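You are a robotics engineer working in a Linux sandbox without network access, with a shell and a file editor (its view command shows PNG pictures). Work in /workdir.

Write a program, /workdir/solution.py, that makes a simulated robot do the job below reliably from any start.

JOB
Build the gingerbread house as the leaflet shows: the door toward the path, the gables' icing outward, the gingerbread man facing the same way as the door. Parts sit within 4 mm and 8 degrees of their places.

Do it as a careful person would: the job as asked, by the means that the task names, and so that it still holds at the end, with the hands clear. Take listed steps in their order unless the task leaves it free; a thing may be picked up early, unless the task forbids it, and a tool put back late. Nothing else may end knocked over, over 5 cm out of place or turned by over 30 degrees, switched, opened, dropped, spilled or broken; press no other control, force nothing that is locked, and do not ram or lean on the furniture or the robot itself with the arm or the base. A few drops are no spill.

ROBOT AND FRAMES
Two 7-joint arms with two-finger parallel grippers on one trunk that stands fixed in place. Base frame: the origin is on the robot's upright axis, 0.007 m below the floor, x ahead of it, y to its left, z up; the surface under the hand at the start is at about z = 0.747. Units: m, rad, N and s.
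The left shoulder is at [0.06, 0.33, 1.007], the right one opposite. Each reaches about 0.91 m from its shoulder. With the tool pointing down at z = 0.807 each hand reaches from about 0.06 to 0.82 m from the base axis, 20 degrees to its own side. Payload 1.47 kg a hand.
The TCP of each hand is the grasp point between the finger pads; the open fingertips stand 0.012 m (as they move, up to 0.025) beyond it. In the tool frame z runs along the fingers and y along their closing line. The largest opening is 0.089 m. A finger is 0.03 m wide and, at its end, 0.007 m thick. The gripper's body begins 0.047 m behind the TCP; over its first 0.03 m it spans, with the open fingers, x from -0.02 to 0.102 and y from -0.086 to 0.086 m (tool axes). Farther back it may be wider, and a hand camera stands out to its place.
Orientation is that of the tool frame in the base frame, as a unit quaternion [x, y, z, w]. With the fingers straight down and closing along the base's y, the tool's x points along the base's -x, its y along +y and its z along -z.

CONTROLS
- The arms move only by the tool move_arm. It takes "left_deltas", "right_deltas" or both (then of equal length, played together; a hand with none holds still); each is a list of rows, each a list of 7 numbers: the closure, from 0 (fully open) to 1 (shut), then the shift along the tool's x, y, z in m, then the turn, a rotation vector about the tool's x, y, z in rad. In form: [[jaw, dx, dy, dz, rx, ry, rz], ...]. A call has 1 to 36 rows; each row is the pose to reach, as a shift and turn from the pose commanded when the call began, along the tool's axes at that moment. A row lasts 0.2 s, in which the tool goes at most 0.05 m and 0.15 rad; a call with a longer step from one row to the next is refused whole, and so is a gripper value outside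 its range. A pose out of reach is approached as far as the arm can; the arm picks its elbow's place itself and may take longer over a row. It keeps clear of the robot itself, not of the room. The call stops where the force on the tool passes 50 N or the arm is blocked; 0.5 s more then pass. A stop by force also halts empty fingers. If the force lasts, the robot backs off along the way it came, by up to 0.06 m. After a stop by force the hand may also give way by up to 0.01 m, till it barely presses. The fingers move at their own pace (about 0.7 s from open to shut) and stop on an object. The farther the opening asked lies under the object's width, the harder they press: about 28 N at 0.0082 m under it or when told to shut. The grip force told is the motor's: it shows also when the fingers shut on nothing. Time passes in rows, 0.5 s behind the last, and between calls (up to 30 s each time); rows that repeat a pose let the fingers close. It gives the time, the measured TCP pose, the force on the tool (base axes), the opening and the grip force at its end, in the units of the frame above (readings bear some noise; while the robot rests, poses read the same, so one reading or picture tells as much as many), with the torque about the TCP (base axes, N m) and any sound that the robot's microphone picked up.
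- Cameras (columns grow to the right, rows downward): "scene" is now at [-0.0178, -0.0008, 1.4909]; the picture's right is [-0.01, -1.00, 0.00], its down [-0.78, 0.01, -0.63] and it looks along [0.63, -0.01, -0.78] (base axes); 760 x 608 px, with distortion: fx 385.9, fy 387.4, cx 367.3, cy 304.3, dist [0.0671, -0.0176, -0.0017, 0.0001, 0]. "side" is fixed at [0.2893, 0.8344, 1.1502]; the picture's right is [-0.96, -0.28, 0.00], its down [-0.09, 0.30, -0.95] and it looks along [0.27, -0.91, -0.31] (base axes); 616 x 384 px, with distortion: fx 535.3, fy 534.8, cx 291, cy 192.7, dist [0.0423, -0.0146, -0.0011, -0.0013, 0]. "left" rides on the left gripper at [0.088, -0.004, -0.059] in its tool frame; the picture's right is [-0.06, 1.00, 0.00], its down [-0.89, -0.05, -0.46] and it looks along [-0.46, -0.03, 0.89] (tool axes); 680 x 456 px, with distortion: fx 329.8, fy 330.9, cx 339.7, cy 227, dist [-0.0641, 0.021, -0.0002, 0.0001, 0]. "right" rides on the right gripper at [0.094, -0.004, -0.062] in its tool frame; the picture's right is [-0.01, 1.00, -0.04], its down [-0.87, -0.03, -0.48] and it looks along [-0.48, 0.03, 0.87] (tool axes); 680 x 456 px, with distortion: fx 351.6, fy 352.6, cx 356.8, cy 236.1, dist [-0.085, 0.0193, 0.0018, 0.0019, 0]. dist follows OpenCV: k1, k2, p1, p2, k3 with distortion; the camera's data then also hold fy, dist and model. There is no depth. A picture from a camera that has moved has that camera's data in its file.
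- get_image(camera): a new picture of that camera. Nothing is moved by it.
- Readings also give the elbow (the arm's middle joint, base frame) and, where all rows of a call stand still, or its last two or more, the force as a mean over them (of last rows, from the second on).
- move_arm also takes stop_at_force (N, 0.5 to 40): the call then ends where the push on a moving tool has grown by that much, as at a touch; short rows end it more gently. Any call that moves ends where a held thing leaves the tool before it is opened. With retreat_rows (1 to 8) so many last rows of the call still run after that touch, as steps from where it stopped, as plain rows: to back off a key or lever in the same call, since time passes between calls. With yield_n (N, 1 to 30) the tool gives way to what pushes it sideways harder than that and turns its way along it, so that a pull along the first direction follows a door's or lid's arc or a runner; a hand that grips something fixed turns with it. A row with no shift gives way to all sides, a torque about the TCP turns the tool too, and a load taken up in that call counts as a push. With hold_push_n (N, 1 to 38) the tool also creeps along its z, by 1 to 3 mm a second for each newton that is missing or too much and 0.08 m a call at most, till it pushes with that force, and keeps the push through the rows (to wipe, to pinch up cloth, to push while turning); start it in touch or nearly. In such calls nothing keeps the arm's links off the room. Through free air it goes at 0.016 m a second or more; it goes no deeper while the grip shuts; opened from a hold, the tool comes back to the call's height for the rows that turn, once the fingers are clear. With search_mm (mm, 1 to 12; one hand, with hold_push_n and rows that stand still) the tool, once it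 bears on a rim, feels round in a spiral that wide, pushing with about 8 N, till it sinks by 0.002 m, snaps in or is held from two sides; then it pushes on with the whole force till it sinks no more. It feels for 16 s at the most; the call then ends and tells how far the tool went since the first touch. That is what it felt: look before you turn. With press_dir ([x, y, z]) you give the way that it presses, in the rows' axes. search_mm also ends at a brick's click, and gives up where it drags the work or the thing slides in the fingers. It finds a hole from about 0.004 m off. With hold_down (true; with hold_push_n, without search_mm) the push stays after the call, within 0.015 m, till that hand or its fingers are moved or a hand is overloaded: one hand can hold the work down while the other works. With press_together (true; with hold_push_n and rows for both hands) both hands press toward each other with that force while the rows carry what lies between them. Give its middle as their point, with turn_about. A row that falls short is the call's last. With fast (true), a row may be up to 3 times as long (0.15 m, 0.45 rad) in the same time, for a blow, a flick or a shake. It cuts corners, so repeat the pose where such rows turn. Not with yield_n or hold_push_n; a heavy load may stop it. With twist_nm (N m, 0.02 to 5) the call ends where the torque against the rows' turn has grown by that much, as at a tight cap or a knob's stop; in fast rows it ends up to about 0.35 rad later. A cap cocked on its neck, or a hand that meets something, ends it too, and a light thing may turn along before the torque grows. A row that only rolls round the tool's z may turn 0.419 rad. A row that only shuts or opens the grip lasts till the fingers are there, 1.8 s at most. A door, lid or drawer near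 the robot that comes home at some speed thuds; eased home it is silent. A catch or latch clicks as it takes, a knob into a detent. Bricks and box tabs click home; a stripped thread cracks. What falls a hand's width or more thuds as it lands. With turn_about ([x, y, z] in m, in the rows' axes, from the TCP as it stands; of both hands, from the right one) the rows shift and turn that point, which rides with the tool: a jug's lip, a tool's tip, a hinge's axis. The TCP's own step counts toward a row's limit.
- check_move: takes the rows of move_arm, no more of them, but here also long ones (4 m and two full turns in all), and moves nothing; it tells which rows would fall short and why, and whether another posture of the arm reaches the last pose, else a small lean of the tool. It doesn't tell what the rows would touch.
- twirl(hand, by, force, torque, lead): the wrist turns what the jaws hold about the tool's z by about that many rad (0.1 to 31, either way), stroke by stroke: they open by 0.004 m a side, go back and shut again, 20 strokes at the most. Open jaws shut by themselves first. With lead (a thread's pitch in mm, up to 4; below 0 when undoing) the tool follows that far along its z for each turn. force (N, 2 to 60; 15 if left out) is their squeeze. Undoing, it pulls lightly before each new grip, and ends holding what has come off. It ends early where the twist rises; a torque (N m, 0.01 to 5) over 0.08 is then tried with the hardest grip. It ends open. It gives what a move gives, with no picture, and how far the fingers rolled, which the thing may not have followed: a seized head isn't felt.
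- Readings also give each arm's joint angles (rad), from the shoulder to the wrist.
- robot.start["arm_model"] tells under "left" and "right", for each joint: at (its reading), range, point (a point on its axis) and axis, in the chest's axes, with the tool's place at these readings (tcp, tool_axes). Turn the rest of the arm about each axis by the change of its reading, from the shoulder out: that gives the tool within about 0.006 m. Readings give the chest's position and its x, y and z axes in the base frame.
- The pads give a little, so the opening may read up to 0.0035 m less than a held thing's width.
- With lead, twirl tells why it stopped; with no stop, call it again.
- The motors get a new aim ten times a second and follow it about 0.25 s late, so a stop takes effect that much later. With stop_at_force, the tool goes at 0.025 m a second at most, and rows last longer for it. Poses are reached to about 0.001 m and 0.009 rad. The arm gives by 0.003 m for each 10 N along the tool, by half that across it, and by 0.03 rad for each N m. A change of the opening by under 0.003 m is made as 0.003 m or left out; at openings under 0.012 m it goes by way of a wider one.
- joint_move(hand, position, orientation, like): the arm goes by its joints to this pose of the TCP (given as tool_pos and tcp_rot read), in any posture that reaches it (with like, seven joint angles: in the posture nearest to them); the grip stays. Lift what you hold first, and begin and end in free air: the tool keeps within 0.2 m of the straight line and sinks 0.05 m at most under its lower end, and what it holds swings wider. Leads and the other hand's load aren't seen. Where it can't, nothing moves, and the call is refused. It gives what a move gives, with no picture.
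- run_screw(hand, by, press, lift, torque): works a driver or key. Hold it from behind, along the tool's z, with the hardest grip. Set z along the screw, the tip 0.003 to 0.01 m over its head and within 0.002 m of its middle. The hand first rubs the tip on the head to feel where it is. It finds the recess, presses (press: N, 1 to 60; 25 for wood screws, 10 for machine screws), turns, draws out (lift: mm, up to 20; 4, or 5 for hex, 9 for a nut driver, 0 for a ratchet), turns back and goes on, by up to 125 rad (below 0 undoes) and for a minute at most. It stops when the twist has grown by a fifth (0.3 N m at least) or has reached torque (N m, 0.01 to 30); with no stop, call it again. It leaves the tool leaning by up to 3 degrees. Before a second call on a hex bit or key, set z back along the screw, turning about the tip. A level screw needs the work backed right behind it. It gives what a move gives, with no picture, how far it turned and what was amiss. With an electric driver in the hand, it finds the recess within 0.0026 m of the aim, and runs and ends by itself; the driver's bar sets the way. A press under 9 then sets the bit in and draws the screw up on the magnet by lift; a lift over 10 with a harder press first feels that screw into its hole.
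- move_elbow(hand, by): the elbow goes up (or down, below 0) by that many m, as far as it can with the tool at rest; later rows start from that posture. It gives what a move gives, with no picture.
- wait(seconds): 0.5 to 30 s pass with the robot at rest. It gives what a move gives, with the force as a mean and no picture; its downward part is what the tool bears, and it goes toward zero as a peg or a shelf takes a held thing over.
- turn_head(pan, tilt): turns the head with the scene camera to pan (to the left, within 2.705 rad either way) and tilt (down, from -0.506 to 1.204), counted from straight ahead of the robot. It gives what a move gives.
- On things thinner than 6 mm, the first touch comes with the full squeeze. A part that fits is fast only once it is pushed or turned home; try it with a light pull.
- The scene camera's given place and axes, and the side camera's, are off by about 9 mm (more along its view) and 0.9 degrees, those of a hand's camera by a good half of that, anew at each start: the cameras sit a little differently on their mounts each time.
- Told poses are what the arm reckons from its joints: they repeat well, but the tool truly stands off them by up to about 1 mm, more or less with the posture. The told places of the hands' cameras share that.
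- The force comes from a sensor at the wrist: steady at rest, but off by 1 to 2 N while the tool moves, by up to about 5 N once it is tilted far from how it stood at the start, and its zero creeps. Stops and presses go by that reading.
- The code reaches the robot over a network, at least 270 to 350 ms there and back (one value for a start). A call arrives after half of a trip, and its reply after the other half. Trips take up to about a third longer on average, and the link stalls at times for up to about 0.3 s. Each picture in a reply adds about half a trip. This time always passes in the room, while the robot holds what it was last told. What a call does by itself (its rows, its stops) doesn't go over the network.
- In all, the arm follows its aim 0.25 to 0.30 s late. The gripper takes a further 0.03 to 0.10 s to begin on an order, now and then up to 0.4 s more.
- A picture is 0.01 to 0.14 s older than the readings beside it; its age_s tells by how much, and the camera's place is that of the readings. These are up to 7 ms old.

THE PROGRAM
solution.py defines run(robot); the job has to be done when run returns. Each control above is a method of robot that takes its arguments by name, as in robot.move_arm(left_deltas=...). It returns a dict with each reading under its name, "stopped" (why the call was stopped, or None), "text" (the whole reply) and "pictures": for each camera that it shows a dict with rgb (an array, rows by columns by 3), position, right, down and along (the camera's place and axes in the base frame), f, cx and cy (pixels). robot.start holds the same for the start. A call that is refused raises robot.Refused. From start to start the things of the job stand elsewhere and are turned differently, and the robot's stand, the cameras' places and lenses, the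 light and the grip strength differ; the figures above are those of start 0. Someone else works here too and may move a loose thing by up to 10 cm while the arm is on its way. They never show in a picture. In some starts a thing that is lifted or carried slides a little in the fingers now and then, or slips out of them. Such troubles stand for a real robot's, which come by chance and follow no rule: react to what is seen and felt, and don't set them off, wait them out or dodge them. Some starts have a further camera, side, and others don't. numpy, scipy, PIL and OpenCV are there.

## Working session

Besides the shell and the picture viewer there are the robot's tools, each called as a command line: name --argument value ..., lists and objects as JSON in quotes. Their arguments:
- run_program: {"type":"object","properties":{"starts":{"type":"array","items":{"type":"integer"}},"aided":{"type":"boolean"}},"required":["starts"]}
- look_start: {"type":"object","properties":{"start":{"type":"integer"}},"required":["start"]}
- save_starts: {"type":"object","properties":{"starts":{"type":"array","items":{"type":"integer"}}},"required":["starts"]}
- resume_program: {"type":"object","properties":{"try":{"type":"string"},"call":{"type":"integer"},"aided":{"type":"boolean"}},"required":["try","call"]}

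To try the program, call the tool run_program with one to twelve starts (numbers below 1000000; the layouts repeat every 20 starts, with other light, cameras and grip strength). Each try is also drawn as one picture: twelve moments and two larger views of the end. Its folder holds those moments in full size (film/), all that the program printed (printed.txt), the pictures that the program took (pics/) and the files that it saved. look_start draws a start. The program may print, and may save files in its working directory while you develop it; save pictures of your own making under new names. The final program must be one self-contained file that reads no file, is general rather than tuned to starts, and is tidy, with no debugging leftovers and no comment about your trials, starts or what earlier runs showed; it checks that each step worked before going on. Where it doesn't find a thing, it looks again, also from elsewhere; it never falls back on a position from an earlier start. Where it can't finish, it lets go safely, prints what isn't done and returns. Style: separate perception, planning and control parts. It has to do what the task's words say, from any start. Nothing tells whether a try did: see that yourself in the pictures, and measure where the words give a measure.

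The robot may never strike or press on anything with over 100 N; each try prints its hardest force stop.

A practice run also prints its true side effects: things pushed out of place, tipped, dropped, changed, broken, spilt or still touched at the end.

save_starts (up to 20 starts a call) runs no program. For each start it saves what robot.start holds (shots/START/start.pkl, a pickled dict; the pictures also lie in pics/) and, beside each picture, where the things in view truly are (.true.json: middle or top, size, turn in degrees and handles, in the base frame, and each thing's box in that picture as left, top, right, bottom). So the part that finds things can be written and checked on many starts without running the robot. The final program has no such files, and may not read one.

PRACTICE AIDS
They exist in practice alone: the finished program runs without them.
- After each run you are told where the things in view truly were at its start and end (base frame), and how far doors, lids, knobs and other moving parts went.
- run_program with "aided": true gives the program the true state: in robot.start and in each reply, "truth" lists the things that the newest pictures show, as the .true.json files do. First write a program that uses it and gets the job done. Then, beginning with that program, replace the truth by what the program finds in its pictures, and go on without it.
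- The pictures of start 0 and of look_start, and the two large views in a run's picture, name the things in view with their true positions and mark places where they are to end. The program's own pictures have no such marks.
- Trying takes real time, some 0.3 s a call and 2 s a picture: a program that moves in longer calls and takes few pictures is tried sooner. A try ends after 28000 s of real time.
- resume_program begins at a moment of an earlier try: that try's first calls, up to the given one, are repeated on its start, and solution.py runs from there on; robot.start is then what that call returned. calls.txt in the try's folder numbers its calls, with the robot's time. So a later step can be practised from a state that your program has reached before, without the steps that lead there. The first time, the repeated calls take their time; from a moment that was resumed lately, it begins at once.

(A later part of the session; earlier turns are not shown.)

```bash
cd /workdir; sed -n 300,324p src/20_perception.py; cat src/30_paths.py src/35_grips.py
```

```text
        self.places = np.c_[x.ravel(), y.ravel()]
        totals = np.zeros((self.size[2], *self.size[:2], 12), np.float32)
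        for view in views:
            spread = cell * view.lens[0, 0] / length(view.pose[:3, 3] - (high + self.low) / 2)
            layers = self.layers(view, spread, known)
            for k, total in enumerate(totals):
                plane = np.array([[0, cell, low[0]], [cell, 0, low[1]], [0, 0, low[2] + k * cell], [0, 0, 1]])
                mapping = view.lens @ inverse(view.pose)[:3] @ plane
                ahead = mapping[2, 0] * np.arange(self.size[1]) + mapping[2, 1] * np.arange(self.size[0])[:, None]
                total += cv2.warpPerspective(layers, mapping, total.shape[1::-1], flags=cv2.WARP_INVERSE_MAP) \
                    * (ahead + mapping[2, 2] > 0.03)[..., None]
        means = totals[..., :-1] / (totals[..., -1:] + 0.5)
        self.values = np.ascontiguousarray(means.reshape(len(totals), -1, 11).transpose(0, 2, 1))

    def layers(self, view, spread, known):
        """For each pixel: a quadratic form that is large for directions along its edge, the colours, and 1."""
        xx, xy, yy, brightness = np.moveaxis(view.slopes, -1, 0)
        energy = np.hypot(xx - yy, 2 * xy) + 1e-6
        cosine, sine = (yy - xx) / energy, -2 * xy / energy
        rows, columns = np.indices(energy.shape, np.float32)
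        angle = np.arctan2(-sine, -cosine) / 2
        crest = np.all([energy >= cv2.remap(energy, columns + s * np.cos(angle), rows + s * np.sin(angle),
                                            cv2.INTER_LINEAR) for s in (-1, 1)], 0)
        explained = np.zeros(energy.shape, np.uint8)
        for thing in known:

# ======================================================================================
# Planning
# ======================================================================================

SHOULDERS = {"left": np.array([0.06, 0.33, 1.007]), "right": np.array([0.06, -0.33, 1.007])}
UPPER_ARM, FOREARM, WRIST_OFFSET, TOOL_LENGTH = 0.2977, 0.3512, 0.076, 0.2468
HAND_DOWN = turn("y", 180)
HOVER = 0.055  # how far the tool stands back from a grip, before and after it
LIFT = 0.017  # enough to leave a rack, groove or cup
REGRIP, IMPOSSIBLE = 5.0, 1e3  # costs


def wrist_frame(side, positions, axes):
    """The two directions that the tool's roll is counted from, and the wrist as seen from the shoulder."""
    flange = positions - TOOL_LENGTH * axes - SHOULDERS[side]
    out = unit(flange - dot(flange, axes)[..., None] * axes)
    return out, np.cross(axes, out), flange - WRIST_OFFSET * out


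def roll_of(side, poses):
    out, across, _ = wrist_frame(side, poses[..., :3, 3], poses[..., :3, 2])
    return np.arctan2(dot(poses[..., :3, 0], across), dot(poses[..., :3, 0], out))


def strain(side, poses):
    """How awkward tool poses are for an arm; IMPOSSIBLE or more where it cannot take them."""
    axes = poses[..., :3, 2]
    wrist = wrist_frame(side, poses[..., :3, 3], axes)[2]
    reach, roll = length(wrist), np.abs(roll_of(side, poses))
    corner = np.arccos(np.clip((FOREARM ** 2 + reach ** 2 - UPPER_ARM ** 2) / (2 * FOREARM * reach), -1, 1))
    pitch = corner + 0.22 - np.arcsin(wrist[..., 2] / reach)
    forearm = unit(wrist * (1, 1, 0)) * np.cos(pitch)[..., None] - UP * np.sin(pitch)[..., None]
    bend = np.arccos(np.clip(dot(forearm, axes), -1, 1))
    raised = dot(axes, unit(wrist * (1, 1, 0))) * np.sin(pitch) + axes[..., 2] * np.cos(pitch)
    across = -np.sign(SHOULDERS[side][1]) * (poses[..., 1, 3] - 0.15 * axes[..., 1])
    cost = (40 * np.maximum(0, reach - 0.59) + 30 * np.maximum(0, 0.25 - reach) + 3 * np.maximum(0, roll - 2.3)
            + 6 * np.maximum(0, 0.45 - bend) + 3 * np.maximum(0, bend - 1.9) + 2 * (1 + axes[..., 2])
            + 4 * np.maximum(0, across - 0.05) + 6 * np.maximum(0, raised + 0.1))
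    return cost + IMPOSSIBLE * ((reach > 0.638) | (reach < 0.17) | (roll > 2.85) | (axes[..., 2] > 0.15))


@cache
def gripper_points(opening, spacing=0.02):
    points = []
    for low, high in gripper_boxes(opening):
        counts = np.ceil((high - low) / spacing).astype(int) + 1
        cells = np.array(list(itertools.product(*map(range, counts))))
        outer = ((cells == 0) | (cells == counts - 1)).any(1)
        points.append(low + cells[outer] / (counts - 1) * (high - low))
    return np.concatenate(points)


def thinned(points, spacing):
    """About one of the points for each cell, the outermost where there is a choice."""
    points = points[np.argsort(-length(points - points.mean(0)))]
    return points[np.unique(np.floor(points / spacing), axis=0, return_index=True)[1]]


class Relief:
    """The heights of all that stands on the table, widened by a margin."""
    CELL, CORNER, SIZE = 0.004, np.array([-0.1, -1.0]), (330, 500)

    def __init__(self, scene, margin):
        heights = np.full(self.SIZE, scene.table + scene.unseen, np.float32)
        points = scene.points()
        np.maximum.at(heights, self.cells(points), points[:, 2])
        size = 2 * int(round(margin / self.CELL)) + 1
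        self.heights = cv2.dilate(heights, cv2.getStructuringElement(cv2.MORPH_ELLIPSE, (size, size)))

    def cells(self, points):
        index = np.clip(((points[..., :2] - self.CORNER) / self.CELL).astype(int), 0, np.array(self.SIZE) - 1)
        return index[..., 0], index[..., 1]

    def clearance(self, poses, points):
        """How far the points, carried by each of the poses, stay above it."""
        placed = points @ np.swapaxes(poses[..., :3, :3], -1, -2) + poses[..., None, :3, 3]
        return (placed[..., 2] - self.heights[self.cells(placed)]).min(-1)


class Headroom(Relief):
    """The relief, widened enough to keep the wrist and the forearm off it."""

    def __init__(self, scene):
        super().__init__(scene, 0.09)

    def under(self, side, poses):
        wrist = wrist_frame(side, poses[..., :3, 3], poses[..., :3, 2])[2]
        points = SHOULDERS[side] + np.array([wrist - 0.045 * UP, wrist - 0.12 * unit(wrist * (1, 1, 0)) + 0.02 * UP])
        return (points[..., 2] - self.heights[self.cells(points)]).min(0)

    def strain(self, side, tools):
        """The arm's strain at grips and where the tool stands back from them."""
        poses = np.array([tools, tools @ shift(z=-HOVER)])
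        return (strain(side, poses) + IMPOSSIBLE * (self.under(side, poses) < 0)).max(0)


def blended(side, start, end, positions, progress):
    """Tool poses at the positions, turning from start to end in a way that the wrist can follow."""
    axes = unit(start[:3, 2] + progress[:, None] * (end[:3, 2] - start[:3, 2]))
    rolls = roll_of(side, start) + progress * (roll_of(side, end) - roll_of(side, start))
    out, across, _ = wrist_frame(side, positions, axes)
    sideways = out * np.cos(rolls)[:, None] + across * np.sin(rolls)[:, None]
    poses = np.tile(IDENTITY, (len(positions), 1, 1))
    poses[:, :3] = np.stack([sideways, np.cross(axes, sideways), axes, positions], -1)
    return poses


def in_steps(poses, step, turning=7.0):
    """The path through the poses, cut into rows of at most that length and turn."""
    poses = np.array(poses)
    sizes = [max(length(b[:3, 3] - a[:3, 3]) / step, angle_between(a, b) / turning) + 1e-6
             for a, b in zip(poses, poses[1:])]
    along = np.r_[0, np.cumsum(sizes)]
    bends = dot(*(unit(np.diff(poses[:, :3, 3], axis=0))[part] for part in (slice(1, None), slice(-1))))
    corners = [0, *along[1:-1][(bends < 0.85) & (np.minimum(sizes[1:], sizes[:-1]) > 0.01)], along[-1]]
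    rows = []
    for first, last in zip(corners, corners[1:]):
        for mark in np.linspace(first, last, int(np.ceil(last - first)) + 1)[1:]:
            k = min(np.searchsorted(along, mark), len(sizes))
            a, b, share = poses[k - 1], poses[k], (mark - along[k - 1]) / sizes[k - 1]
            swing = Rotation.from_matrix(a[:3, :3].T @ b[:3, :3]).as_rotvec()
            rows.append(pose(a[:3, :3] @ Rotation.from_rotvec(share * swing).as_matrix(),
                             a[:3, 3] + share * (b[:3, 3] - a[:3, 3])))
    return rows


def routes(side, scene, start, end, opening, load=None):
    """Paths between two tool poses, the best first; load is the held part's points in the tool frame.

    The hand follows the relief. A part is brittle, so it goes round things rather than over them,
    with room under it in case it slides down in the fingers.
    """
    bodies = [(gripper_points(opening), Relief(scene, 0.012), 0.02 if load is None else 0.012)]
    if load is not None:
        bodies.append((thinned(load, 0.008), Relief(scene, 0.009), 0.026))
    a, b, headroom = start[:3, 3], end[:3, 3], Headroom(scene)
    share = np.linspace(0, 1, 61)
    ways = [((a + b) / 2, (0, 1))]
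    if length(a - b) > 0.05:
        spread = np.arange(-0.2, 0.21, 0.05) if load is not None else (-0.2, -0.1, 0, 0.1)
        turns = ((0, 1), (0.45, 1), (0, 0.55), (0.35, 0.65)) if angle_between(start, end) > 25 else ((0, 1),)
        ways += [((a + b) / 2 + (x, y, 0), span) for x in spread for y in spread for span in turns]
    found = []
    for via, (first, last) in ways:
        positions = np.stack([np.interp(share, (0, 0.5, 1), column) for column in zip(a, via, b)], 1)
        poses = blended(side, start, end, positions, np.clip((share - first) / (last - first), 0, 1))
        lack = np.max([margin - relief.clearance(poses, points) for points, relief, margin in bodies]
                      + [-headroom.under(side, poses)], 0)
        heights = positions[:, 2] + (np.maximum(lack, 0) if load is None else lack)
        heights[[0, -1]] = np.maximum(heights[[0, -1]], (a[2], b[2]))
        swing = length(np.diff(poses[:, :3, 0], axis=0))
        steps = length(np.diff(positions[:, :2], axis=0)) + 0.07 * swing
        along = np.r_[0, np.cumsum(steps)]
        poses[:, 2, 3] = (heights[None] - 1.2 * np.abs(along[:, None] - along[None])).max(1)
        poses = np.concatenate([start[None], poses, end[None]])
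        steps = length(np.diff(poses[:, :3, 3], axis=0)) + np.r_[0, 0.07 * swing, 0]
        fall = 0.0
        if load is not None:
            fall = (poses[1:, 2, :3] @ bodies[1][0].T).min(1) + poses[1:, 2, 3] - scene.table
        awkward = strain(side, poses[1:-1])
        found.append(((steps * (1 + fall / 0.02)).sum() + 0.2 * awkward.max(), len(found), poses))
        if load is None and len(found) == 1 and awkward.max() < 2.5 and lack.max() < 0.06:
            yield found.pop()[2]
    for cost, _, poses in sorted(found, key=lambda route: route[:2]):
        if cost < 0.2 * IMPOSSIBLE:
            yield poses


def viewpoints(side, scene, now, mount, opening, target, slant, azimuth, distance, roll=None):
    """Tool poses, the best first, that show the target from about that side, clear of the fingers."""
    def direction(tilt, around):
        return heading(around) * np.sin(np.radians(tilt)) + UP * np.cos(np.radians(tilt))

    wanted = direction(slant, azimuth)
    sides = [wanted] + [direction(tilt, around) for tilt in (8, 20, 32, 44) for around in range(0, 360, 20)]
    cameras = []
    for away in sides:
        right = unit(np.cross((1, 0, 0), away))
        camera = pose(np.array([right, np.cross(-away, right), -away]).T, target + distance * away)
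        cameras += [camera @ turn("z", spin) @ turn("x", -6) for spin in range(0, 360, 20)]
    cameras = np.array(cameras)
    poses = cameras @ inverse(mount)
    astray = np.arccos(np.clip(unit(cameras[:, :3, 3] - target) @ wanted, -1, 1))
    twist = np.abs(roll_of(side, poses) - (roll_of(side, now) if roll is None else roll))
    costs = 6 * astray + (0.25 if roll is None else 2) * twist + strain(side, poses)
    relief, points = Relief(scene, 0.02), gripper_points(opening)
    for k in np.argsort(costs):
        if costs[k] < IMPOSSIBLE and relief.clearance(poses[k], points) > 0.025:
            yield poses[k]


def parking(side):
    outward = np.sign(SHOULDERS[side][1])
    return shift(0.30, 0.50 * outward, 1.07) @ turn("z", 110 * outward) @ HAND_DOWN



@dataclass(eq=False)
class Grip:
    """The tool's pose in the part's frame, the width between the pads, and the opening that frees it."""
    tool: np.ndarray
    width: float
    opening: float
    penalty: float


@dataclass(eq=False)
class Move:
    """A part is taken at its origin and comes down along the entry. With a grip of no width it is dragged."""
    part: Thing
    side: str
    grip: Grip
    origin: np.ndarray
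    entry: list
    final: bool
    cost: float

    @property
    def tools(self):
        return [where @ self.grip.tool for where in (self.origin, self.entry[-1])]

    def resembles(self, other):
        return self.side == other.side and all(angle_between(a, b) < 20 and length((a - b)[:3, 3]) < 0.1
                                               for a, b in zip(self.tools, other.tools))


def gaps(points, tool, opening):
    """How far the fingers, and the gripper's body, stay from the points."""
    boxes = gripper_boxes(opening)
    local = carried(inverse(tool), points)
    local = local[((local > boxes.min((0, 1)) - 0.012) & (local < boxes.max((0, 1)) + 0.012)).all(1)]
    outside = np.maximum(np.maximum(boxes[:, :1] - local, local - boxes[:, 1:]), 0)
    distances = np.sqrt(dot(outside, outside).min(1, initial=1.0))
    return distances[:-3].min(), distances[-3:].min()


def floor_gaps(tool, opening, level):
    """How far the fingers, and the gripper's body, stay above the level."""
    heights = (gripper_boxes(opening) * tool[2, :3]).min(1).sum(1) + tool[2, 3] - level
    return heights[:-3].min(), heights[-3:].min()


def crowding(finger, body):
    if finger < 0.001 or body < 0.004:
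        return IMPOSSIBLE
    return 1.5 * ramp(finger, 0.004, 0.001) + 2 * ramp(body, 0.012, 0.004)


def crowding_along(tools, grip, points, table):
    """The cost of the tightest of the tool poses; at the last one the fingers also open and draw back."""
    states = [(tools[-1], grip.opening), (tools[-1] @ shift(z=-HOVER), grip.opening),
              *((tool, grip.width) for tool in tools)]
    cost = max(crowding(*floor_gaps(tool, opening, table)) for tool, opening in states)
    for tool, opening in states:
        cost = cost if cost >= IMPOSSIBLE else max(cost, crowding(*gaps(points, tool, opening)))
    return cost


@cache
def grips(shape):
    found, cell = [], 0.001
    for pinch in shape.pinches:
        patch = np.insert(filling(pinch.outline, cell), 1, 0, axis=1)
        opening = pinch.width + 2 * pinch.play
        for angle, offset in itertools.product(pinch.angles, pinch.offsets):
            frame = pose(position=patch.mean(0)) @ turn("y", angle) @ shift(x=offset)
            local = carried(inverse(frame), patch)
            local = local[np.abs(local[:, 0]) < 0.015]
            local = local[np.argsort(local[:, 2])]
            for rank, area in enumerate(pinch.areas):
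                covered = local[:round(area / cell ** 2)]
                if len(covered) < round(area / cell ** 2) or np.ptp(carried(frame, covered)[:, 0]) < 0.0029:
                    continue
                tool = pinch.frame @ frame @ shift(z=covered[-1, 2] + cell / 2 - fingertip(pinch.width))
                penalty = pinch.penalty + 0.5 * rank + 25 * abs(covered[:, 0].mean() + offset) + 5 * abs(offset)
                found += [Grip(way, pinch.width, opening, penalty) for way in (tool, tool @ turn("z", 180))
                          if min(gaps(shape.skin, way, opening)) > 0.002
                          and min(gaps(shape.skin, way, pinch.width + 0.003)) > 0.0004]
    return found


def holding_costs(scene, part, way):
    """For each arm: the cost of each grip along a way that ends where the part rests, turned in each same way."""
    options, headroom = grips(part.shape), Headroom(scene)
    tools = np.array(way)[:, None, None] @ np.array(part.shape.same)[:, None] @ np.array([g.tool for g in options])
    awkward = {side: np.maximum(strain(side, tools).max(0), headroom.strain(side, tools[-1])) for side in SHOULDERS}
    points, middle = scene.points(without=[part]), carried(way[-1], part.shape.middle)
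    distances = length(points - middle)
    points = np.concatenate([points[distances < 0.09], thinned(points[distances < 0.38], 0.008)])
    crowded = np.full(tools.shape[1:3], IMPOSSIBLE)
    for same, k in np.argwhere(np.minimum(*awkward.values()) < IMPOSSIBLE):
        crowded[same, k] = crowding_along(tools[:, same, k], options[k], points, scene.table)
    return {side: awkward[side] + crowded for side in SHOULDERS}


def free_spots(scene, near, count=14):
    """Free level places among the fixtures, well off the house."""
    grid = np.array([(x, y, 0) for x in np.arange(0.25, 0.8, 0.015) for y in np.arange(-0.6, 0.6, 0.015)])
    grid = grid[scene.inset(grid) > 0.03]
    grid = grid[(np.abs(carried(inverse(scene.fixture(BASE).pose), grid)[:, :2]) > (0.17, 0.13)).any(1)]
    grid[:, 2] = scene.ground(grid)
    rooms = np.zeros(len(grid))
    for margin in (0.03, 0.04, 0.05, 0.065, 0.08):
        relief = Relief(scene, margin)
        level = scene.ground(grid[:, None] + np.insert(arc(margin - 0.01), 2, 0, axis=1)).min(1) > grid[:, 2] - 0.002
        rooms[level & (relief.heights[relief.cells(grid)] < grid[:, 2] + 0.002)] = margin
    spots = []
    for k in np.argsort(0.1 * length(grid - near) - rooms):
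        if rooms[k] and len(spots) < count and all(length(grid[k] - spot) > 0.06 for spot in spots):
            spots.append(grid[k])
    return spots


def resting_costs(scene, part):
    """Poses in which the part can be set down for a while, and for each arm the cost of each grip in each."""
    shape, options = part.shape, grips(part.shape)
    rest = replace(scene, parts=[other for other in scene.parts if other is not part])
    spots, yaws = free_spots(rest, part.middle), [turn("z", yaw) for yaw in range(0, 360, 20)]
    around, under, headroom = Relief(rest, 0.02), Relief(rest, 0.004), Headroom(rest)
    places, costs = [], {side: [] for side in SHOULDERS}
    for down in shape.stands:
        tipped = resting(shape, down)
        skin = carried(tipped, shape.skin)
        poses = np.array([pose(position=spot) @ yaw for spot in spots for yaw in yaws]).reshape(-1, 4, 4)
        feet = skin[skin[:, 2] < 0.001] @ poses[:, :3, :3].transpose(0, 2, 1) + poses[:, None, :3, 3]
        poses = poses[(around.clearance(poses, thinned(skin, 0.008)) > -0.002)
                      & (np.abs(scene.ground(feet) - feet[..., 2]).max(1) < 0.002)] @ tipped
        crowded = np.full((len(poses), len(options)), IMPOSSIBLE)
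        for k, grip in enumerate(options):
            cost = crowding(*floor_gaps(tipped @ grip.tool, grip.width, 0.0))
            if cost < IMPOSSIBLE:
                clear = under.clearance(poses @ grip.tool, gripper_points(grip.opening)) > 0.0005
                crowded[clear, k] = cost
        free = np.nonzero(crowded < IMPOSSIBLE)
        tools = poses[free[0]] @ np.array([grip.tool for grip in options])[free[1]]
        for side in SHOULDERS:
            costs[side].append(crowded + 3 * length(poses[:, :3, 3] - part.middle)[:, None])
            costs[side][-1][free] += headroom.strain(side, tools)
        places.append(poses)
    return np.concatenate(places), {side: np.concatenate(costs[side]) for side in SHOULDERS}


def lowered(place):
    return [shift(z=LIFT) @ place, place]


def entry_to(shape, base, place):
    """The way in to a place on the base. A wall has little room between the gables: it comes from the side, turned."""
    way, outward = lowered(place), np.sign(place[0, 3])
    if shape is SIDE_WALL:
        way = [shift(x=0.055 * outward) @ way[0] @ turn("z", 25), way[0] @ turn("z", 25), *way]
    if shape in (MAN, TREE):
        way = [shift(0.014 * outward, -0.022) @ way[0], *way]
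    return [base.pose @ step for step in way]


def adapted(shape, place, base, house):
    """Gables go to the outer side of their grooves, a wall midway between them, and a roof panel over their lips."""
    if shape is ROOF_PANEL:
        return place @ shift(x=-0.0022)
    if shape in GABLES:
        return place @ shift(y=-0.0005)
    if shape is SIDE_WALL:
        middle = np.mean([carried(inverse(base.pose), part.middle)[1] for part in house[:len(GABLES)]])
        return shift(y=middle - RIDGE_Y) @ place
    return place


def trial_path(side, start, tools):
    """A plain path through the tool poses, to ask the arm about."""
    share, path = np.linspace(0, 1, 9), [start]
    for tool in tools:
        above = shift(z=0.04) @ tool @ shift(z=-HOVER)
        path += [*blended(side, path[-1], above, np.linspace(path[-1][:3, 3], above[:3, 3], 9), share), tool, above]
    return path[1:]


def in_the_way(scene, part, entry, settled):
    """The parts, other than the settled ones, that this one would meet when lifted or along the entry."""
    ways = [lowered(part.pose), entry] if entry else [lowered(part.pose)]
    points = np.concatenate([carried(step, part.shape.skin) for way in ways for step in in_steps(way[::-1], 0.003)])
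    return [other for other in scene.parts
            if other is not part and other not in settled and other.holds(points, 0.002).sum() > 3]


def moves(scene, part, entry):
    """Moves that bring the part nearer to the end of the entry, or without one to a free place; the best first."""
    shape, options = part.shape, grips(part.shape)
    if shape is STICK:  # of all its rolls, the level one suits the fingers best
        part.pose = part.pose @ turn("z", bearing(part.pose[2]))
    penalties = np.array([grip.penalty for grip in options])
    taking = holding_costs(scene, part, lowered(part.pose))

    def move(side, k, way, final, cost):
        return Move(part, side, options[k], part.pose @ shape.same[taking[side][:, k].argmin()], way, final, cost)

    found, onward = [], {}
    for side, giving in holding_costs(scene, part, entry).items() if entry else ():
        onward[side] = giving.min(0)
        totals = taking[side].min(0) + penalties + onward[side]
        found += [move(side, k, [step @ shape.same[giving[:, k].argmin()] for step in entry], True, totals[k])
                  for k in np.flatnonzero(totals < IMPOSSIBLE)]
    found.sort(key=cost_of)
    while found and found[0].cost < REGRIP + 1:
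        yield found.pop(0)

    places, costs = resting_costs(scene, part)
    worth = REGRIP * (places[:, 2, 2] < 0.9)
    for _ in range(4 * bool(entry and len(places))):
        worth = REGRIP + np.min([(costs[side] + penalties + onward[side]).min(1) for side in SHOULDERS], 0)
        onward = {side: np.minimum(onward[side], (costs[side] + worth[:, None]).min(0)) for side in SHOULDERS}
    for side in SHOULDERS if len(places) else ():
        totals = taking[side].min(0) + penalties + costs[side] + worth[:, None]
        found += [move(side, k, lowered(places[place]), False, totals[place, k])
                  for place, k in enumerate(totals.argmin(1)) if totals[place, k] < IMPOSSIBLE]
    yield from sorted(found, key=cost_of)


def presses(scene, part):
    """Grips that set the shut fingertips on top of the part, near its middle."""
    points, around = part.points, thinned(scene.points(without=[part]), 0.006)
    for spot in [part.middle, *(0.55 * part.middle + 0.45 * thinned(points, 0.04))]:
        top = points[length((points - spot)[:, :2]) < 0.012, 2].max()
        for yaw, tilt in itertools.product(range(0, 360, 30), (0, -18, 18, -36, 36)):
            tool = pose(position=spot) @ turn("z", yaw) @ turn("y", 180 + tilt) @ shift(z=-fingertip(0))
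            tool = shift(z=-floor_gaps(tool, 0, top)[0]) @ tool
            grip = Grip(inverse(part.pose) @ tool, 0, 0, 80 * length((spot - part.middle)[:2]))
            if crowding_along([tool], grip, around, scene.table) < IMPOSSIBLE:
                yield grip


def drags(scene, part):
    """Moves that slide the part to where it can be gripped, the shortest first; last, those that may not help."""
    def snags(way):
        return sum(other.holds(skin + way, 0.002).sum() for other in scene.things(without=[part]))

    skin, around = thinned(part.points, 0.004) + 0.001 * UP, thinned(scene.points(without=[part]), 0.006)
    options, headroom, stuck = list(presses(scene, part)), Headroom(scene), min(snags(0), 5) + 5
    directions = [heading(bearing(scene.fixture(BASE).pose[:, 0]) + angle) for angle in range(0, 360, 15)]
    doubtful = []
    for before, distance in itertools.pairwise((0, 0.02, 0.035, 0.055, 0.08, 0.12, 0.16) if options else ()):
        directions = [direction for direction in directions
                      if scene.inset([part.middle + distance * direction]) > min(scene.inset([part.middle]), 0) - 0.02
                      and all(snags(way) < stuck for way in beads(before * direction, distance * direction, 0.004))]
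        found = []
        for direction in directions:
            way = [part.pose, pose(position=distance * direction) @ part.pose]
            onward = min(100, *(costs.min() for costs in holding_costs(scene, part, lowered(way[1])).values()))
            tools = np.array(way)[:, None] @ np.array([grip.tool for grip in options])
            for side in SHOULDERS:
                costs = onward + headroom.strain(side, tools).max(0) + [grip.penalty for grip in options]
                free = (k for k in np.argsort(costs) if costs[k] < IMPOSSIBLE
                        and crowding_along(tools[:, k], options[k], around, scene.table) < IMPOSSIBLE)
                found += [Move(part, side, options[k], way[0], way, False, costs[k]) for k in itertools.islice(free, 1)]
        found.sort(key=cost_of)
        doubtful[:0] = [move for move in found if move.cost >= 100]
        yield from (move for move in found if move.cost < 100)
    yield from doubtful


def cost_of(move):
    return move.cost


def next_moves(scene, step):
    """Moves toward filling the step's place, the best first. What is in the way is set aside before."""
    (shape, place), base, house = STEPS[step], scene.fixture(BASE), scene.house()
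    entry = entry_to(shape, base, adapted(shape, place, base, house))
    parts = [part for part in scene.parts if part.shape is shape and part not in house]
    for _ in scene.parts:
        hindrances = [in_the_way(scene, part, entry, house[:step]) for part in parts]
        if not all(hindrances):
            parts = [part for part, others in zip(parts, hindrances) if not others]
            break
        parts, entry = min(hindrances, key=len), None
    yield from heapq.merge(*(moves(scene, part, entry) for part in parts), key=cost_of)
    for part in parts:
        yield from drags(scene, part)


def ways_to_set_down(scene, part, side, grip):
    """Entries to free places for a part that is held by the grip, the best first."""
    places, costs = resting_costs(scene, part)
    costs = costs[side][:, grips(part.shape).index(grip)] + REGRIP * (places[:, 2, 2] < 0.9)
    return [lowered(places[k]) for k in np.argsort(costs) if costs[k] < IMPOSSIBLE]
```

```bash
cd /workdir; cat src/40_control.py src/50_survey.py
```

```text
# ======================================================================================
# Control
# ======================================================================================

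SQUEEZE = 0.0055  # an opening so far under a part's width holds it without breaking it
MOST_ROWS = 36
PARKED_JOINTS = (-0.6, -0.5, 0.0, 2.2, 0.0, 1.4, -1.8)


class Trouble(Exception):
    """A step did not go as planned."""


class Arm:
    """One arm. Rows count from the commanded pose, which is tracked as aim; pose is the measured one."""

    def __init__(self, robot, side):
        self.robot, self.side = robot, side
        self.read(robot.start)
        self.aim = self.pose
        self.opening = FULL_OPENING
        self.holding = False

    def read(self, reply):
        rotation = Rotation.from_quat(reply[f"{self.side}_tcp_rot"]).as_matrix()
        self.pose = pose(rotation, reply[f"{self.side}_tool_pos"])
        self.width = reply[f"{self.side}_width"]
        self.squeeze = reply[f"{self.side}_gripper_force"]
        self.twist = abs(reply[f"{self.side}_joint angles"][2])

    def deltas(self, poses):
        jaw = np.clip(1 - self.opening / FULL_OPENING, 0, 1)
        steps = inverse(self.aim) @ np.array(poses)
        turns = Rotation.from_matrix(steps[:, :3, :3]).as_rotvec()
        for before, this in zip(turns, turns[1:]):  # count on past half a turn
            this[:] = min(this, this - 2 * np.pi * unit(this), key=lambda option: length(option - before))
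        return {f"{self.side}_deltas": np.c_[np.full(len(steps), jaw), steps[:, :3, 3], turns].tolist()}

    def can_follow(self, poses):
        rows = in_steps([self.aim, *poses], 0.05)
        rows = [rows[k] for k in np.unique(np.linspace(0, len(rows) - 1, MOST_ROWS).round().astype(int))]
        try:
            return "fall short" not in self.robot.check_move(**self.deltas(rows))["text"]
        except self.robot.Refused:
            return False

    def follow(self, poses, step=0.04, touch=None):
        """Moves through the poses and settles. With touch (N) it stops at such a push, and tells whether it did."""
        rows = in_steps([self.aim, *poses], step)
        rows += rows[-1:] * 2
        while rows:
            call = list(itertools.takewhile(lambda row: angle_between(row, self.aim) < 170, rows[:MOST_ROWS]))
            if self.send(call, stop_at_force=touch) if touch else self.send(call):
                return True
            rows = rows[len(call):]
        return False

    def stroke(self, way):
        """Moves slowly by the way while the fingertips bear down lightly."""
        count = int(np.ceil(length(way) / 0.028))
        for _ in range(count):
            rows = [self.aim] * 6 + in_steps([self.aim, pose(position=way / count) @ self.aim], 0.001)
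            self.send(rows, hold_push_n=4, press_dir=(-self.aim[2, :3]).tolist())
            self.aim = self.pose

    def send(self, rows, **options):
        try:
            reply = self.robot.move_arm(**self.deltas(rows), **options)
        except self.robot.Refused as refusal:
            raise Trouble(f"a move was refused: {refusal}") from None
        self.read(reply)
        stopped, travel = reply["stopped"] or "", (rows[-1] - self.aim)[:3, 3]
        touched, error = "as much as was asked" in stopped, difference(self.pose, rows[-1], rows[-1][:3, 3])
        arrived = not stopped and "out of reach" not in reply["text"] and length(error[:3]) < 0.008
        if arrived:  # the joints stick a little, so one reading moves the aim only part of the way
            gains = np.repeat([min(0.3 + 5 * length(travel), 0.8), 0.2], 3)
            self.aim = about(rows[-1][:3, 3], screw(gains * error)) @ rows[-1]
        elif touched and angle_between(self.aim, rows[-1]) < 2:
            self.aim = pose(position=unit(travel) * dot((self.pose - self.aim)[:3, 3], unit(travel))) @ self.aim
        else:
            self.aim = self.pose
        if self.holding and ("left the tool" in stopped or self.squeeze < 2.5):
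            self.holding = False
            raise Trouble("the part slipped out of the fingers")
        if not (arrived or touched):
            raise Trouble(f"the {self.side} arm was held up")
        return touched

    def work_upward(self, height):
        """Rises bit by bit, as far as joints at their ends allow each time."""
        for _ in range(20):
            if self.aim[2, 3] < height - 0.02:
                with suppress(Trouble):
                    self.follow([shift(z=0.04) @ self.aim])

    def untwist(self):
        """Goes to its parking place by the joints, which undoes the twist that the upper arm gathers over time."""
        target = parking(self.side)
        try:
            self.read(self.robot.joint_move(hand=self.side, position=target[:3, 3].tolist(), like=list(PARKED_JOINTS),
                                            orientation=Rotation.from_matrix(target[:3, :3]).as_quat().tolist()))
        except self.robot.Refused as refusal:
            raise Trouble(f"a move was refused: {refusal}") from None
        self.aim = self.pose

    @property
    def parked(self):
        return length((self.pose - parking(self.side))[:3, 3]) < 0.02

    def unwind(self):
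        """Turns the wrist away from the end of its range."""
        model = self.robot.start["arm_model"][self.side]
        wound = model["at"][6] * np.sign(np.dot(model["axis"][6], model["tool_axes"][2]))
        self.follow([self.aim @ turn("z", np.degrees(np.clip(wound, -1.8, 1.8) - wound))])

    def open(self, opening):
        self.holding = False
        if abs(opening - self.opening) > 0.001:
            self.opening = opening
            self.send([self.aim] * 2)

    def close_on(self, width):
        """Grips, and tells whether something of that width is between the pads."""
        self.open(width - SQUEEZE)
        self.holding = self.squeeze > 4 and abs(self.width - width) < 0.004
        return self.holding


class Arms:
    """Both arms: one works while the other is parked."""

    def __init__(self, robot, scene):
        self.scene = scene
        self.both = {side: Arm(robot, side) for side in SHOULDERS}

    def take_turn(self, side):
        arm = self.both[side]
        self.park(self.other(side))
        if arm.twist > 1.2 and not arm.holding:
            self.park(arm)
        return arm

    def other(self, side):
        return next(arm for arm in self.both.values() if arm.side != side)

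    def park(self, arm):
        try:
            if not arm.parked:
                arm.follow(self.path(arm, parking(arm.side)))
        except Trouble:
            arm.work_upward(parking(arm.side)[2, 3])
        if arm.twist > 0.35 or not arm.parked:
            arm.untwist()

    def path(self, arm, target, load=None):
        for path in itertools.islice(routes(arm.side, self.scene, arm.aim, target, arm.opening, load), 4):
            if arm.can_follow(path[1:]):
                return path[1:]
        raise Trouble(f"the {arm.side} arm found no way")

    def go(self, arm, target):
        """Takes an empty hand to the target, if need be by way of its parking place."""
        try:
            arm.follow(self.path(arm, target))
        except Trouble:
            self.park(arm)
            arm.follow(self.path(arm, target))

    def carry(self, arm, target, load):
        """Travels gently with a load (points in the tool frame), and tells whether that touched something."""
        return arm.follow(self.path(self.take_turn(arm.side), target, load), 0.012, touch=3.5)


# ======================================================================================
# The job
# ======================================================================================

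WORK_AREA = rectangle(0.5, 0.7, 0.65)
# Viewpoints round the base, as the wrist's roll, the slant, the side and the distance.
CALIBRATION_VIEWS = ((2.2, 35, -20, 0.30), (1.1, 12, -90, 0.26), (0, 12, 180, 0.32), (0, 35, 0, 0.30),
                     (-1.1, 38, 70, 0.27), (-2.2, 8, 0, 0.30))
# Viewpoints over a stretch of table, as the place along it, the slant and the side.
SCAN_VIEWS = ((-0.09, 30, -90), (-0.06, 10, 0), (-0.09, 35, 70), (0, 28, 180), (0.08, 35, -90), (0.06, 5, 0),
              (0.08, 35, 90), (0, 30, 0))
ROUND_VIEWS = ((0, 52, 0), (0, 12, 45), (0, 52, 90), (0, 30, 135), (0, 52, 180), (0, 12, 225), (0, 52, 270),
               (0, 30, 315))


class Surveyor:
    """Takes pictures and keeps the scene up to date."""

    def __init__(self, robot, scene, arms):
        self.robot, self.scene, self.arms = robot, scene, arms
        self.cameras = {name: Camera() for name in ("scene", *SHOULDERS)}
        self.mounts = {side: inverse(arm.pose) @ camera_pose(robot.start["pictures"][side])
                       for side, arm in arms.both.items()}

    def picture(self, arm):
        picture = self.robot.get_image(camera=arm.side)["pictures"][arm.side]
        arm.pose = camera_pose(picture) @ inverse(self.mounts[arm.side])
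        return View(picture, self.cameras[arm.side], Thing(gripper(round(arm.width, 3), False), arm.pose))

    def head_picture(self, pan, tilt):
        self.robot.turn_head(pan=pan, tilt=tilt)
        return View(self.robot.get_image(camera="scene")["pictures"]["scene"], self.cameras["scene"])

    def face(self, arm, target, slant, azimuth, distance, roll=None):
        """Points a hand's camera at the target from about that side, and tells whether it could."""
        options = viewpoints(arm.side, self.scene, arm.aim, self.mounts[arm.side], arm.opening, target, slant,
                             azimuth, distance, roll)
        for tool in itertools.islice(options, 6):
            with suppress(Trouble):
                self.arms.go(arm, tool)
                return True
        return False

    def look(self, arm, *viewpoint):
        """A list with the view from there, or an empty one."""
        return [self.picture(arm)] if self.face(arm, *viewpoint) else []

    def find_fixtures(self):
        """Finds the base, the boards and the leaflet, and corrects the hands' cameras on the base."""
        scene = self.scene
        for pan, tilt in ((0, 0.9), (0.35, 0.8), (-0.35, 0.8), (0, 1.1), (0, 0.65)):
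            view, scene.fixtures = self.head_picture(pan, tilt), []
            for shape in (BASE, RACK_BOARD, ROOF_BOARD, LEAFLET):
                scene.fixtures += filter(None, [find_fixture(shape, [view], WORK_AREA, scene.table, scene.fixtures)])
            if scene.fixture(BASE) and self.calibrate():
                return
        raise Trouble("the house base was not found")

    def calibrate(self):
        base, views = self.scene.fixture(BASE), []
        for side, outward in (("right", -1), ("left", 1)):
            arm, home = self.arms.take_turn(side), bearing(SHOULDERS[side] - base.middle)
            for roll, slant, azimuth, distance in CALIBRATION_VIEWS:
                views += self.look(arm, base.middle, slant, home + outward * azimuth, distance, -outward * roll)
        found = calibrated(base, views)
        if found:
            offset, self.scene.table = (found.middle - base.middle)[:2], found.pose[2, 3] - SLAB
            for thing in self.scene.fixtures:
                thing.pose = shift(*offset, self.scene.table - thing.points[:, 2].min()) @ thing.pose
            base.pose = found.pose
        return bool(found)

    def scan(self, frame, tour):
        """Views of a stretch of table along the frame's y, and its corners. Parts that are gone are struck off."""
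        scene, centre = self.scene, frame[:3, 3]
        arm = self.arms.take_turn(min(SHOULDERS, key=lambda side: length(SHOULDERS[side] - centre)))
        views = [view for place, slant, azimuth in tour for view in self.look(
            arm, carried(frame, (0, place, 0.03)), slant, bearing(frame[:3, 0]) + azimuth, 0.27)]
        for fixture in scene.fixtures:
            if fixture.shape is not LEAFLET and length(fixture.middle - centre) < 0.2:
                self.relocate(fixture, views)
        for part in [part for part in scene.parts if length(part.middle - centre) < 0.2]:
            if self.confirm(part, views) is False:
                scene.parts.remove(part)
        return views, carried(frame, np.insert(rectangle(0.18, 0.23 if tour is SCAN_VIEWS else 0.18), 2, 0, axis=1))[:, :2]

    def search(self, near=None):
        """Finds the missing parts: first near the given point, then on the boards, then all over the table."""
        scene = self.scene
        rounds = [[(board.pose, SCAN_VIEWS) for board in map(scene.fixture, (ROOF_BOARD, RACK_BOARD)) if board]]
        rounds += [[(shift(x, y, scene.table), SCAN_VIEWS)] for y in (0, 0.33, -0.33) for x in (0.62, 0.35)]
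        if near is not None:
            rounds.sort(key=lambda frames: min((length((frame[:3, 3] - near)[:2]) for frame, _ in frames), default=0))
            rounds.insert(0, [(pose(scene.fixture(BASE).pose[:3, :3], (*near[:2], scene.table)), ROUND_VIEWS)])
        scene.unseen = 0.11
        for frames in rounds:
            scans = [self.scan(*frame) for frame in frames]
            for stage, scan in itertools.product(STAGES, scans):
                if scene.missing() and len(scan[0]) > 1:
                    find_parts(scene, *scan, *stage)
            if not scene.missing():
                scene.unseen = 0.0
                return
        raise Trouble("not found: " + ", ".join(shape.name for shape in scene.missing()))

    def call_witness(self, arm, part):
        """Brings the other hand to where it sees a held part's side."""
        other = self.arms.other(arm.side)
        home, normal = bearing(SHOULDERS[other.side] - part.middle), bearing(arm.pose[:3, 1])
        off = (home - normal + 90) % 180 - 90
        self.scene.visitors = [Thing(gripper(round(arm.width, 3), True), arm.pose), part]
        self.face(other, part.middle, 58, home - off + np.clip(off, -45, 45), 0.3)
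        self.scene.visitors = []

    def confirm(self, part, views):
        """Whether the part is about where it was thought to be, which corrects that; None if too little shows."""
        others = self.scene.things(without=[part])
        share = visible_share(part, views, others)
        if share < HIDDEN:
            return None
        found = refitted(part, views, others)
        rigour = min(1, share / GLIMPSED) if len(views) > 1 else 1 / (1 + part.false_alarms)
        confirmed = bool(found.score > rigour * DOUBTFUL)
        if confirmed:
            part.pose = found.pose
        return confirmed

    def seems_moved(self, part, views):
        before = copy(part)
        moved = self.confirm(part, views) is False or apart(part, before) > 0.0025
        part.pose = before.pose
        return moved

    def confirm_base(self, views, others=()):
        """Whether the base is about where it was thought to be, which corrects that."""
        scene = self.scene
        base = scene.fixture(BASE)
        found = fitted(base, views, [*scene.things(without=[base]), *others], STANDING, (8, 5, 3, 2))
        if found.score > DOUBTFUL:
            scene.move(base, found.pose)
        return found.score > DOUBTFUL

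    def relocate(self, fixture, views):
        found = refitted_fixture(fixture, views, self.scene.things(without=[fixture]), self.scene.table)
        if found.score > DOUBTFUL:
            self.scene.move(fixture, found.pose)
```

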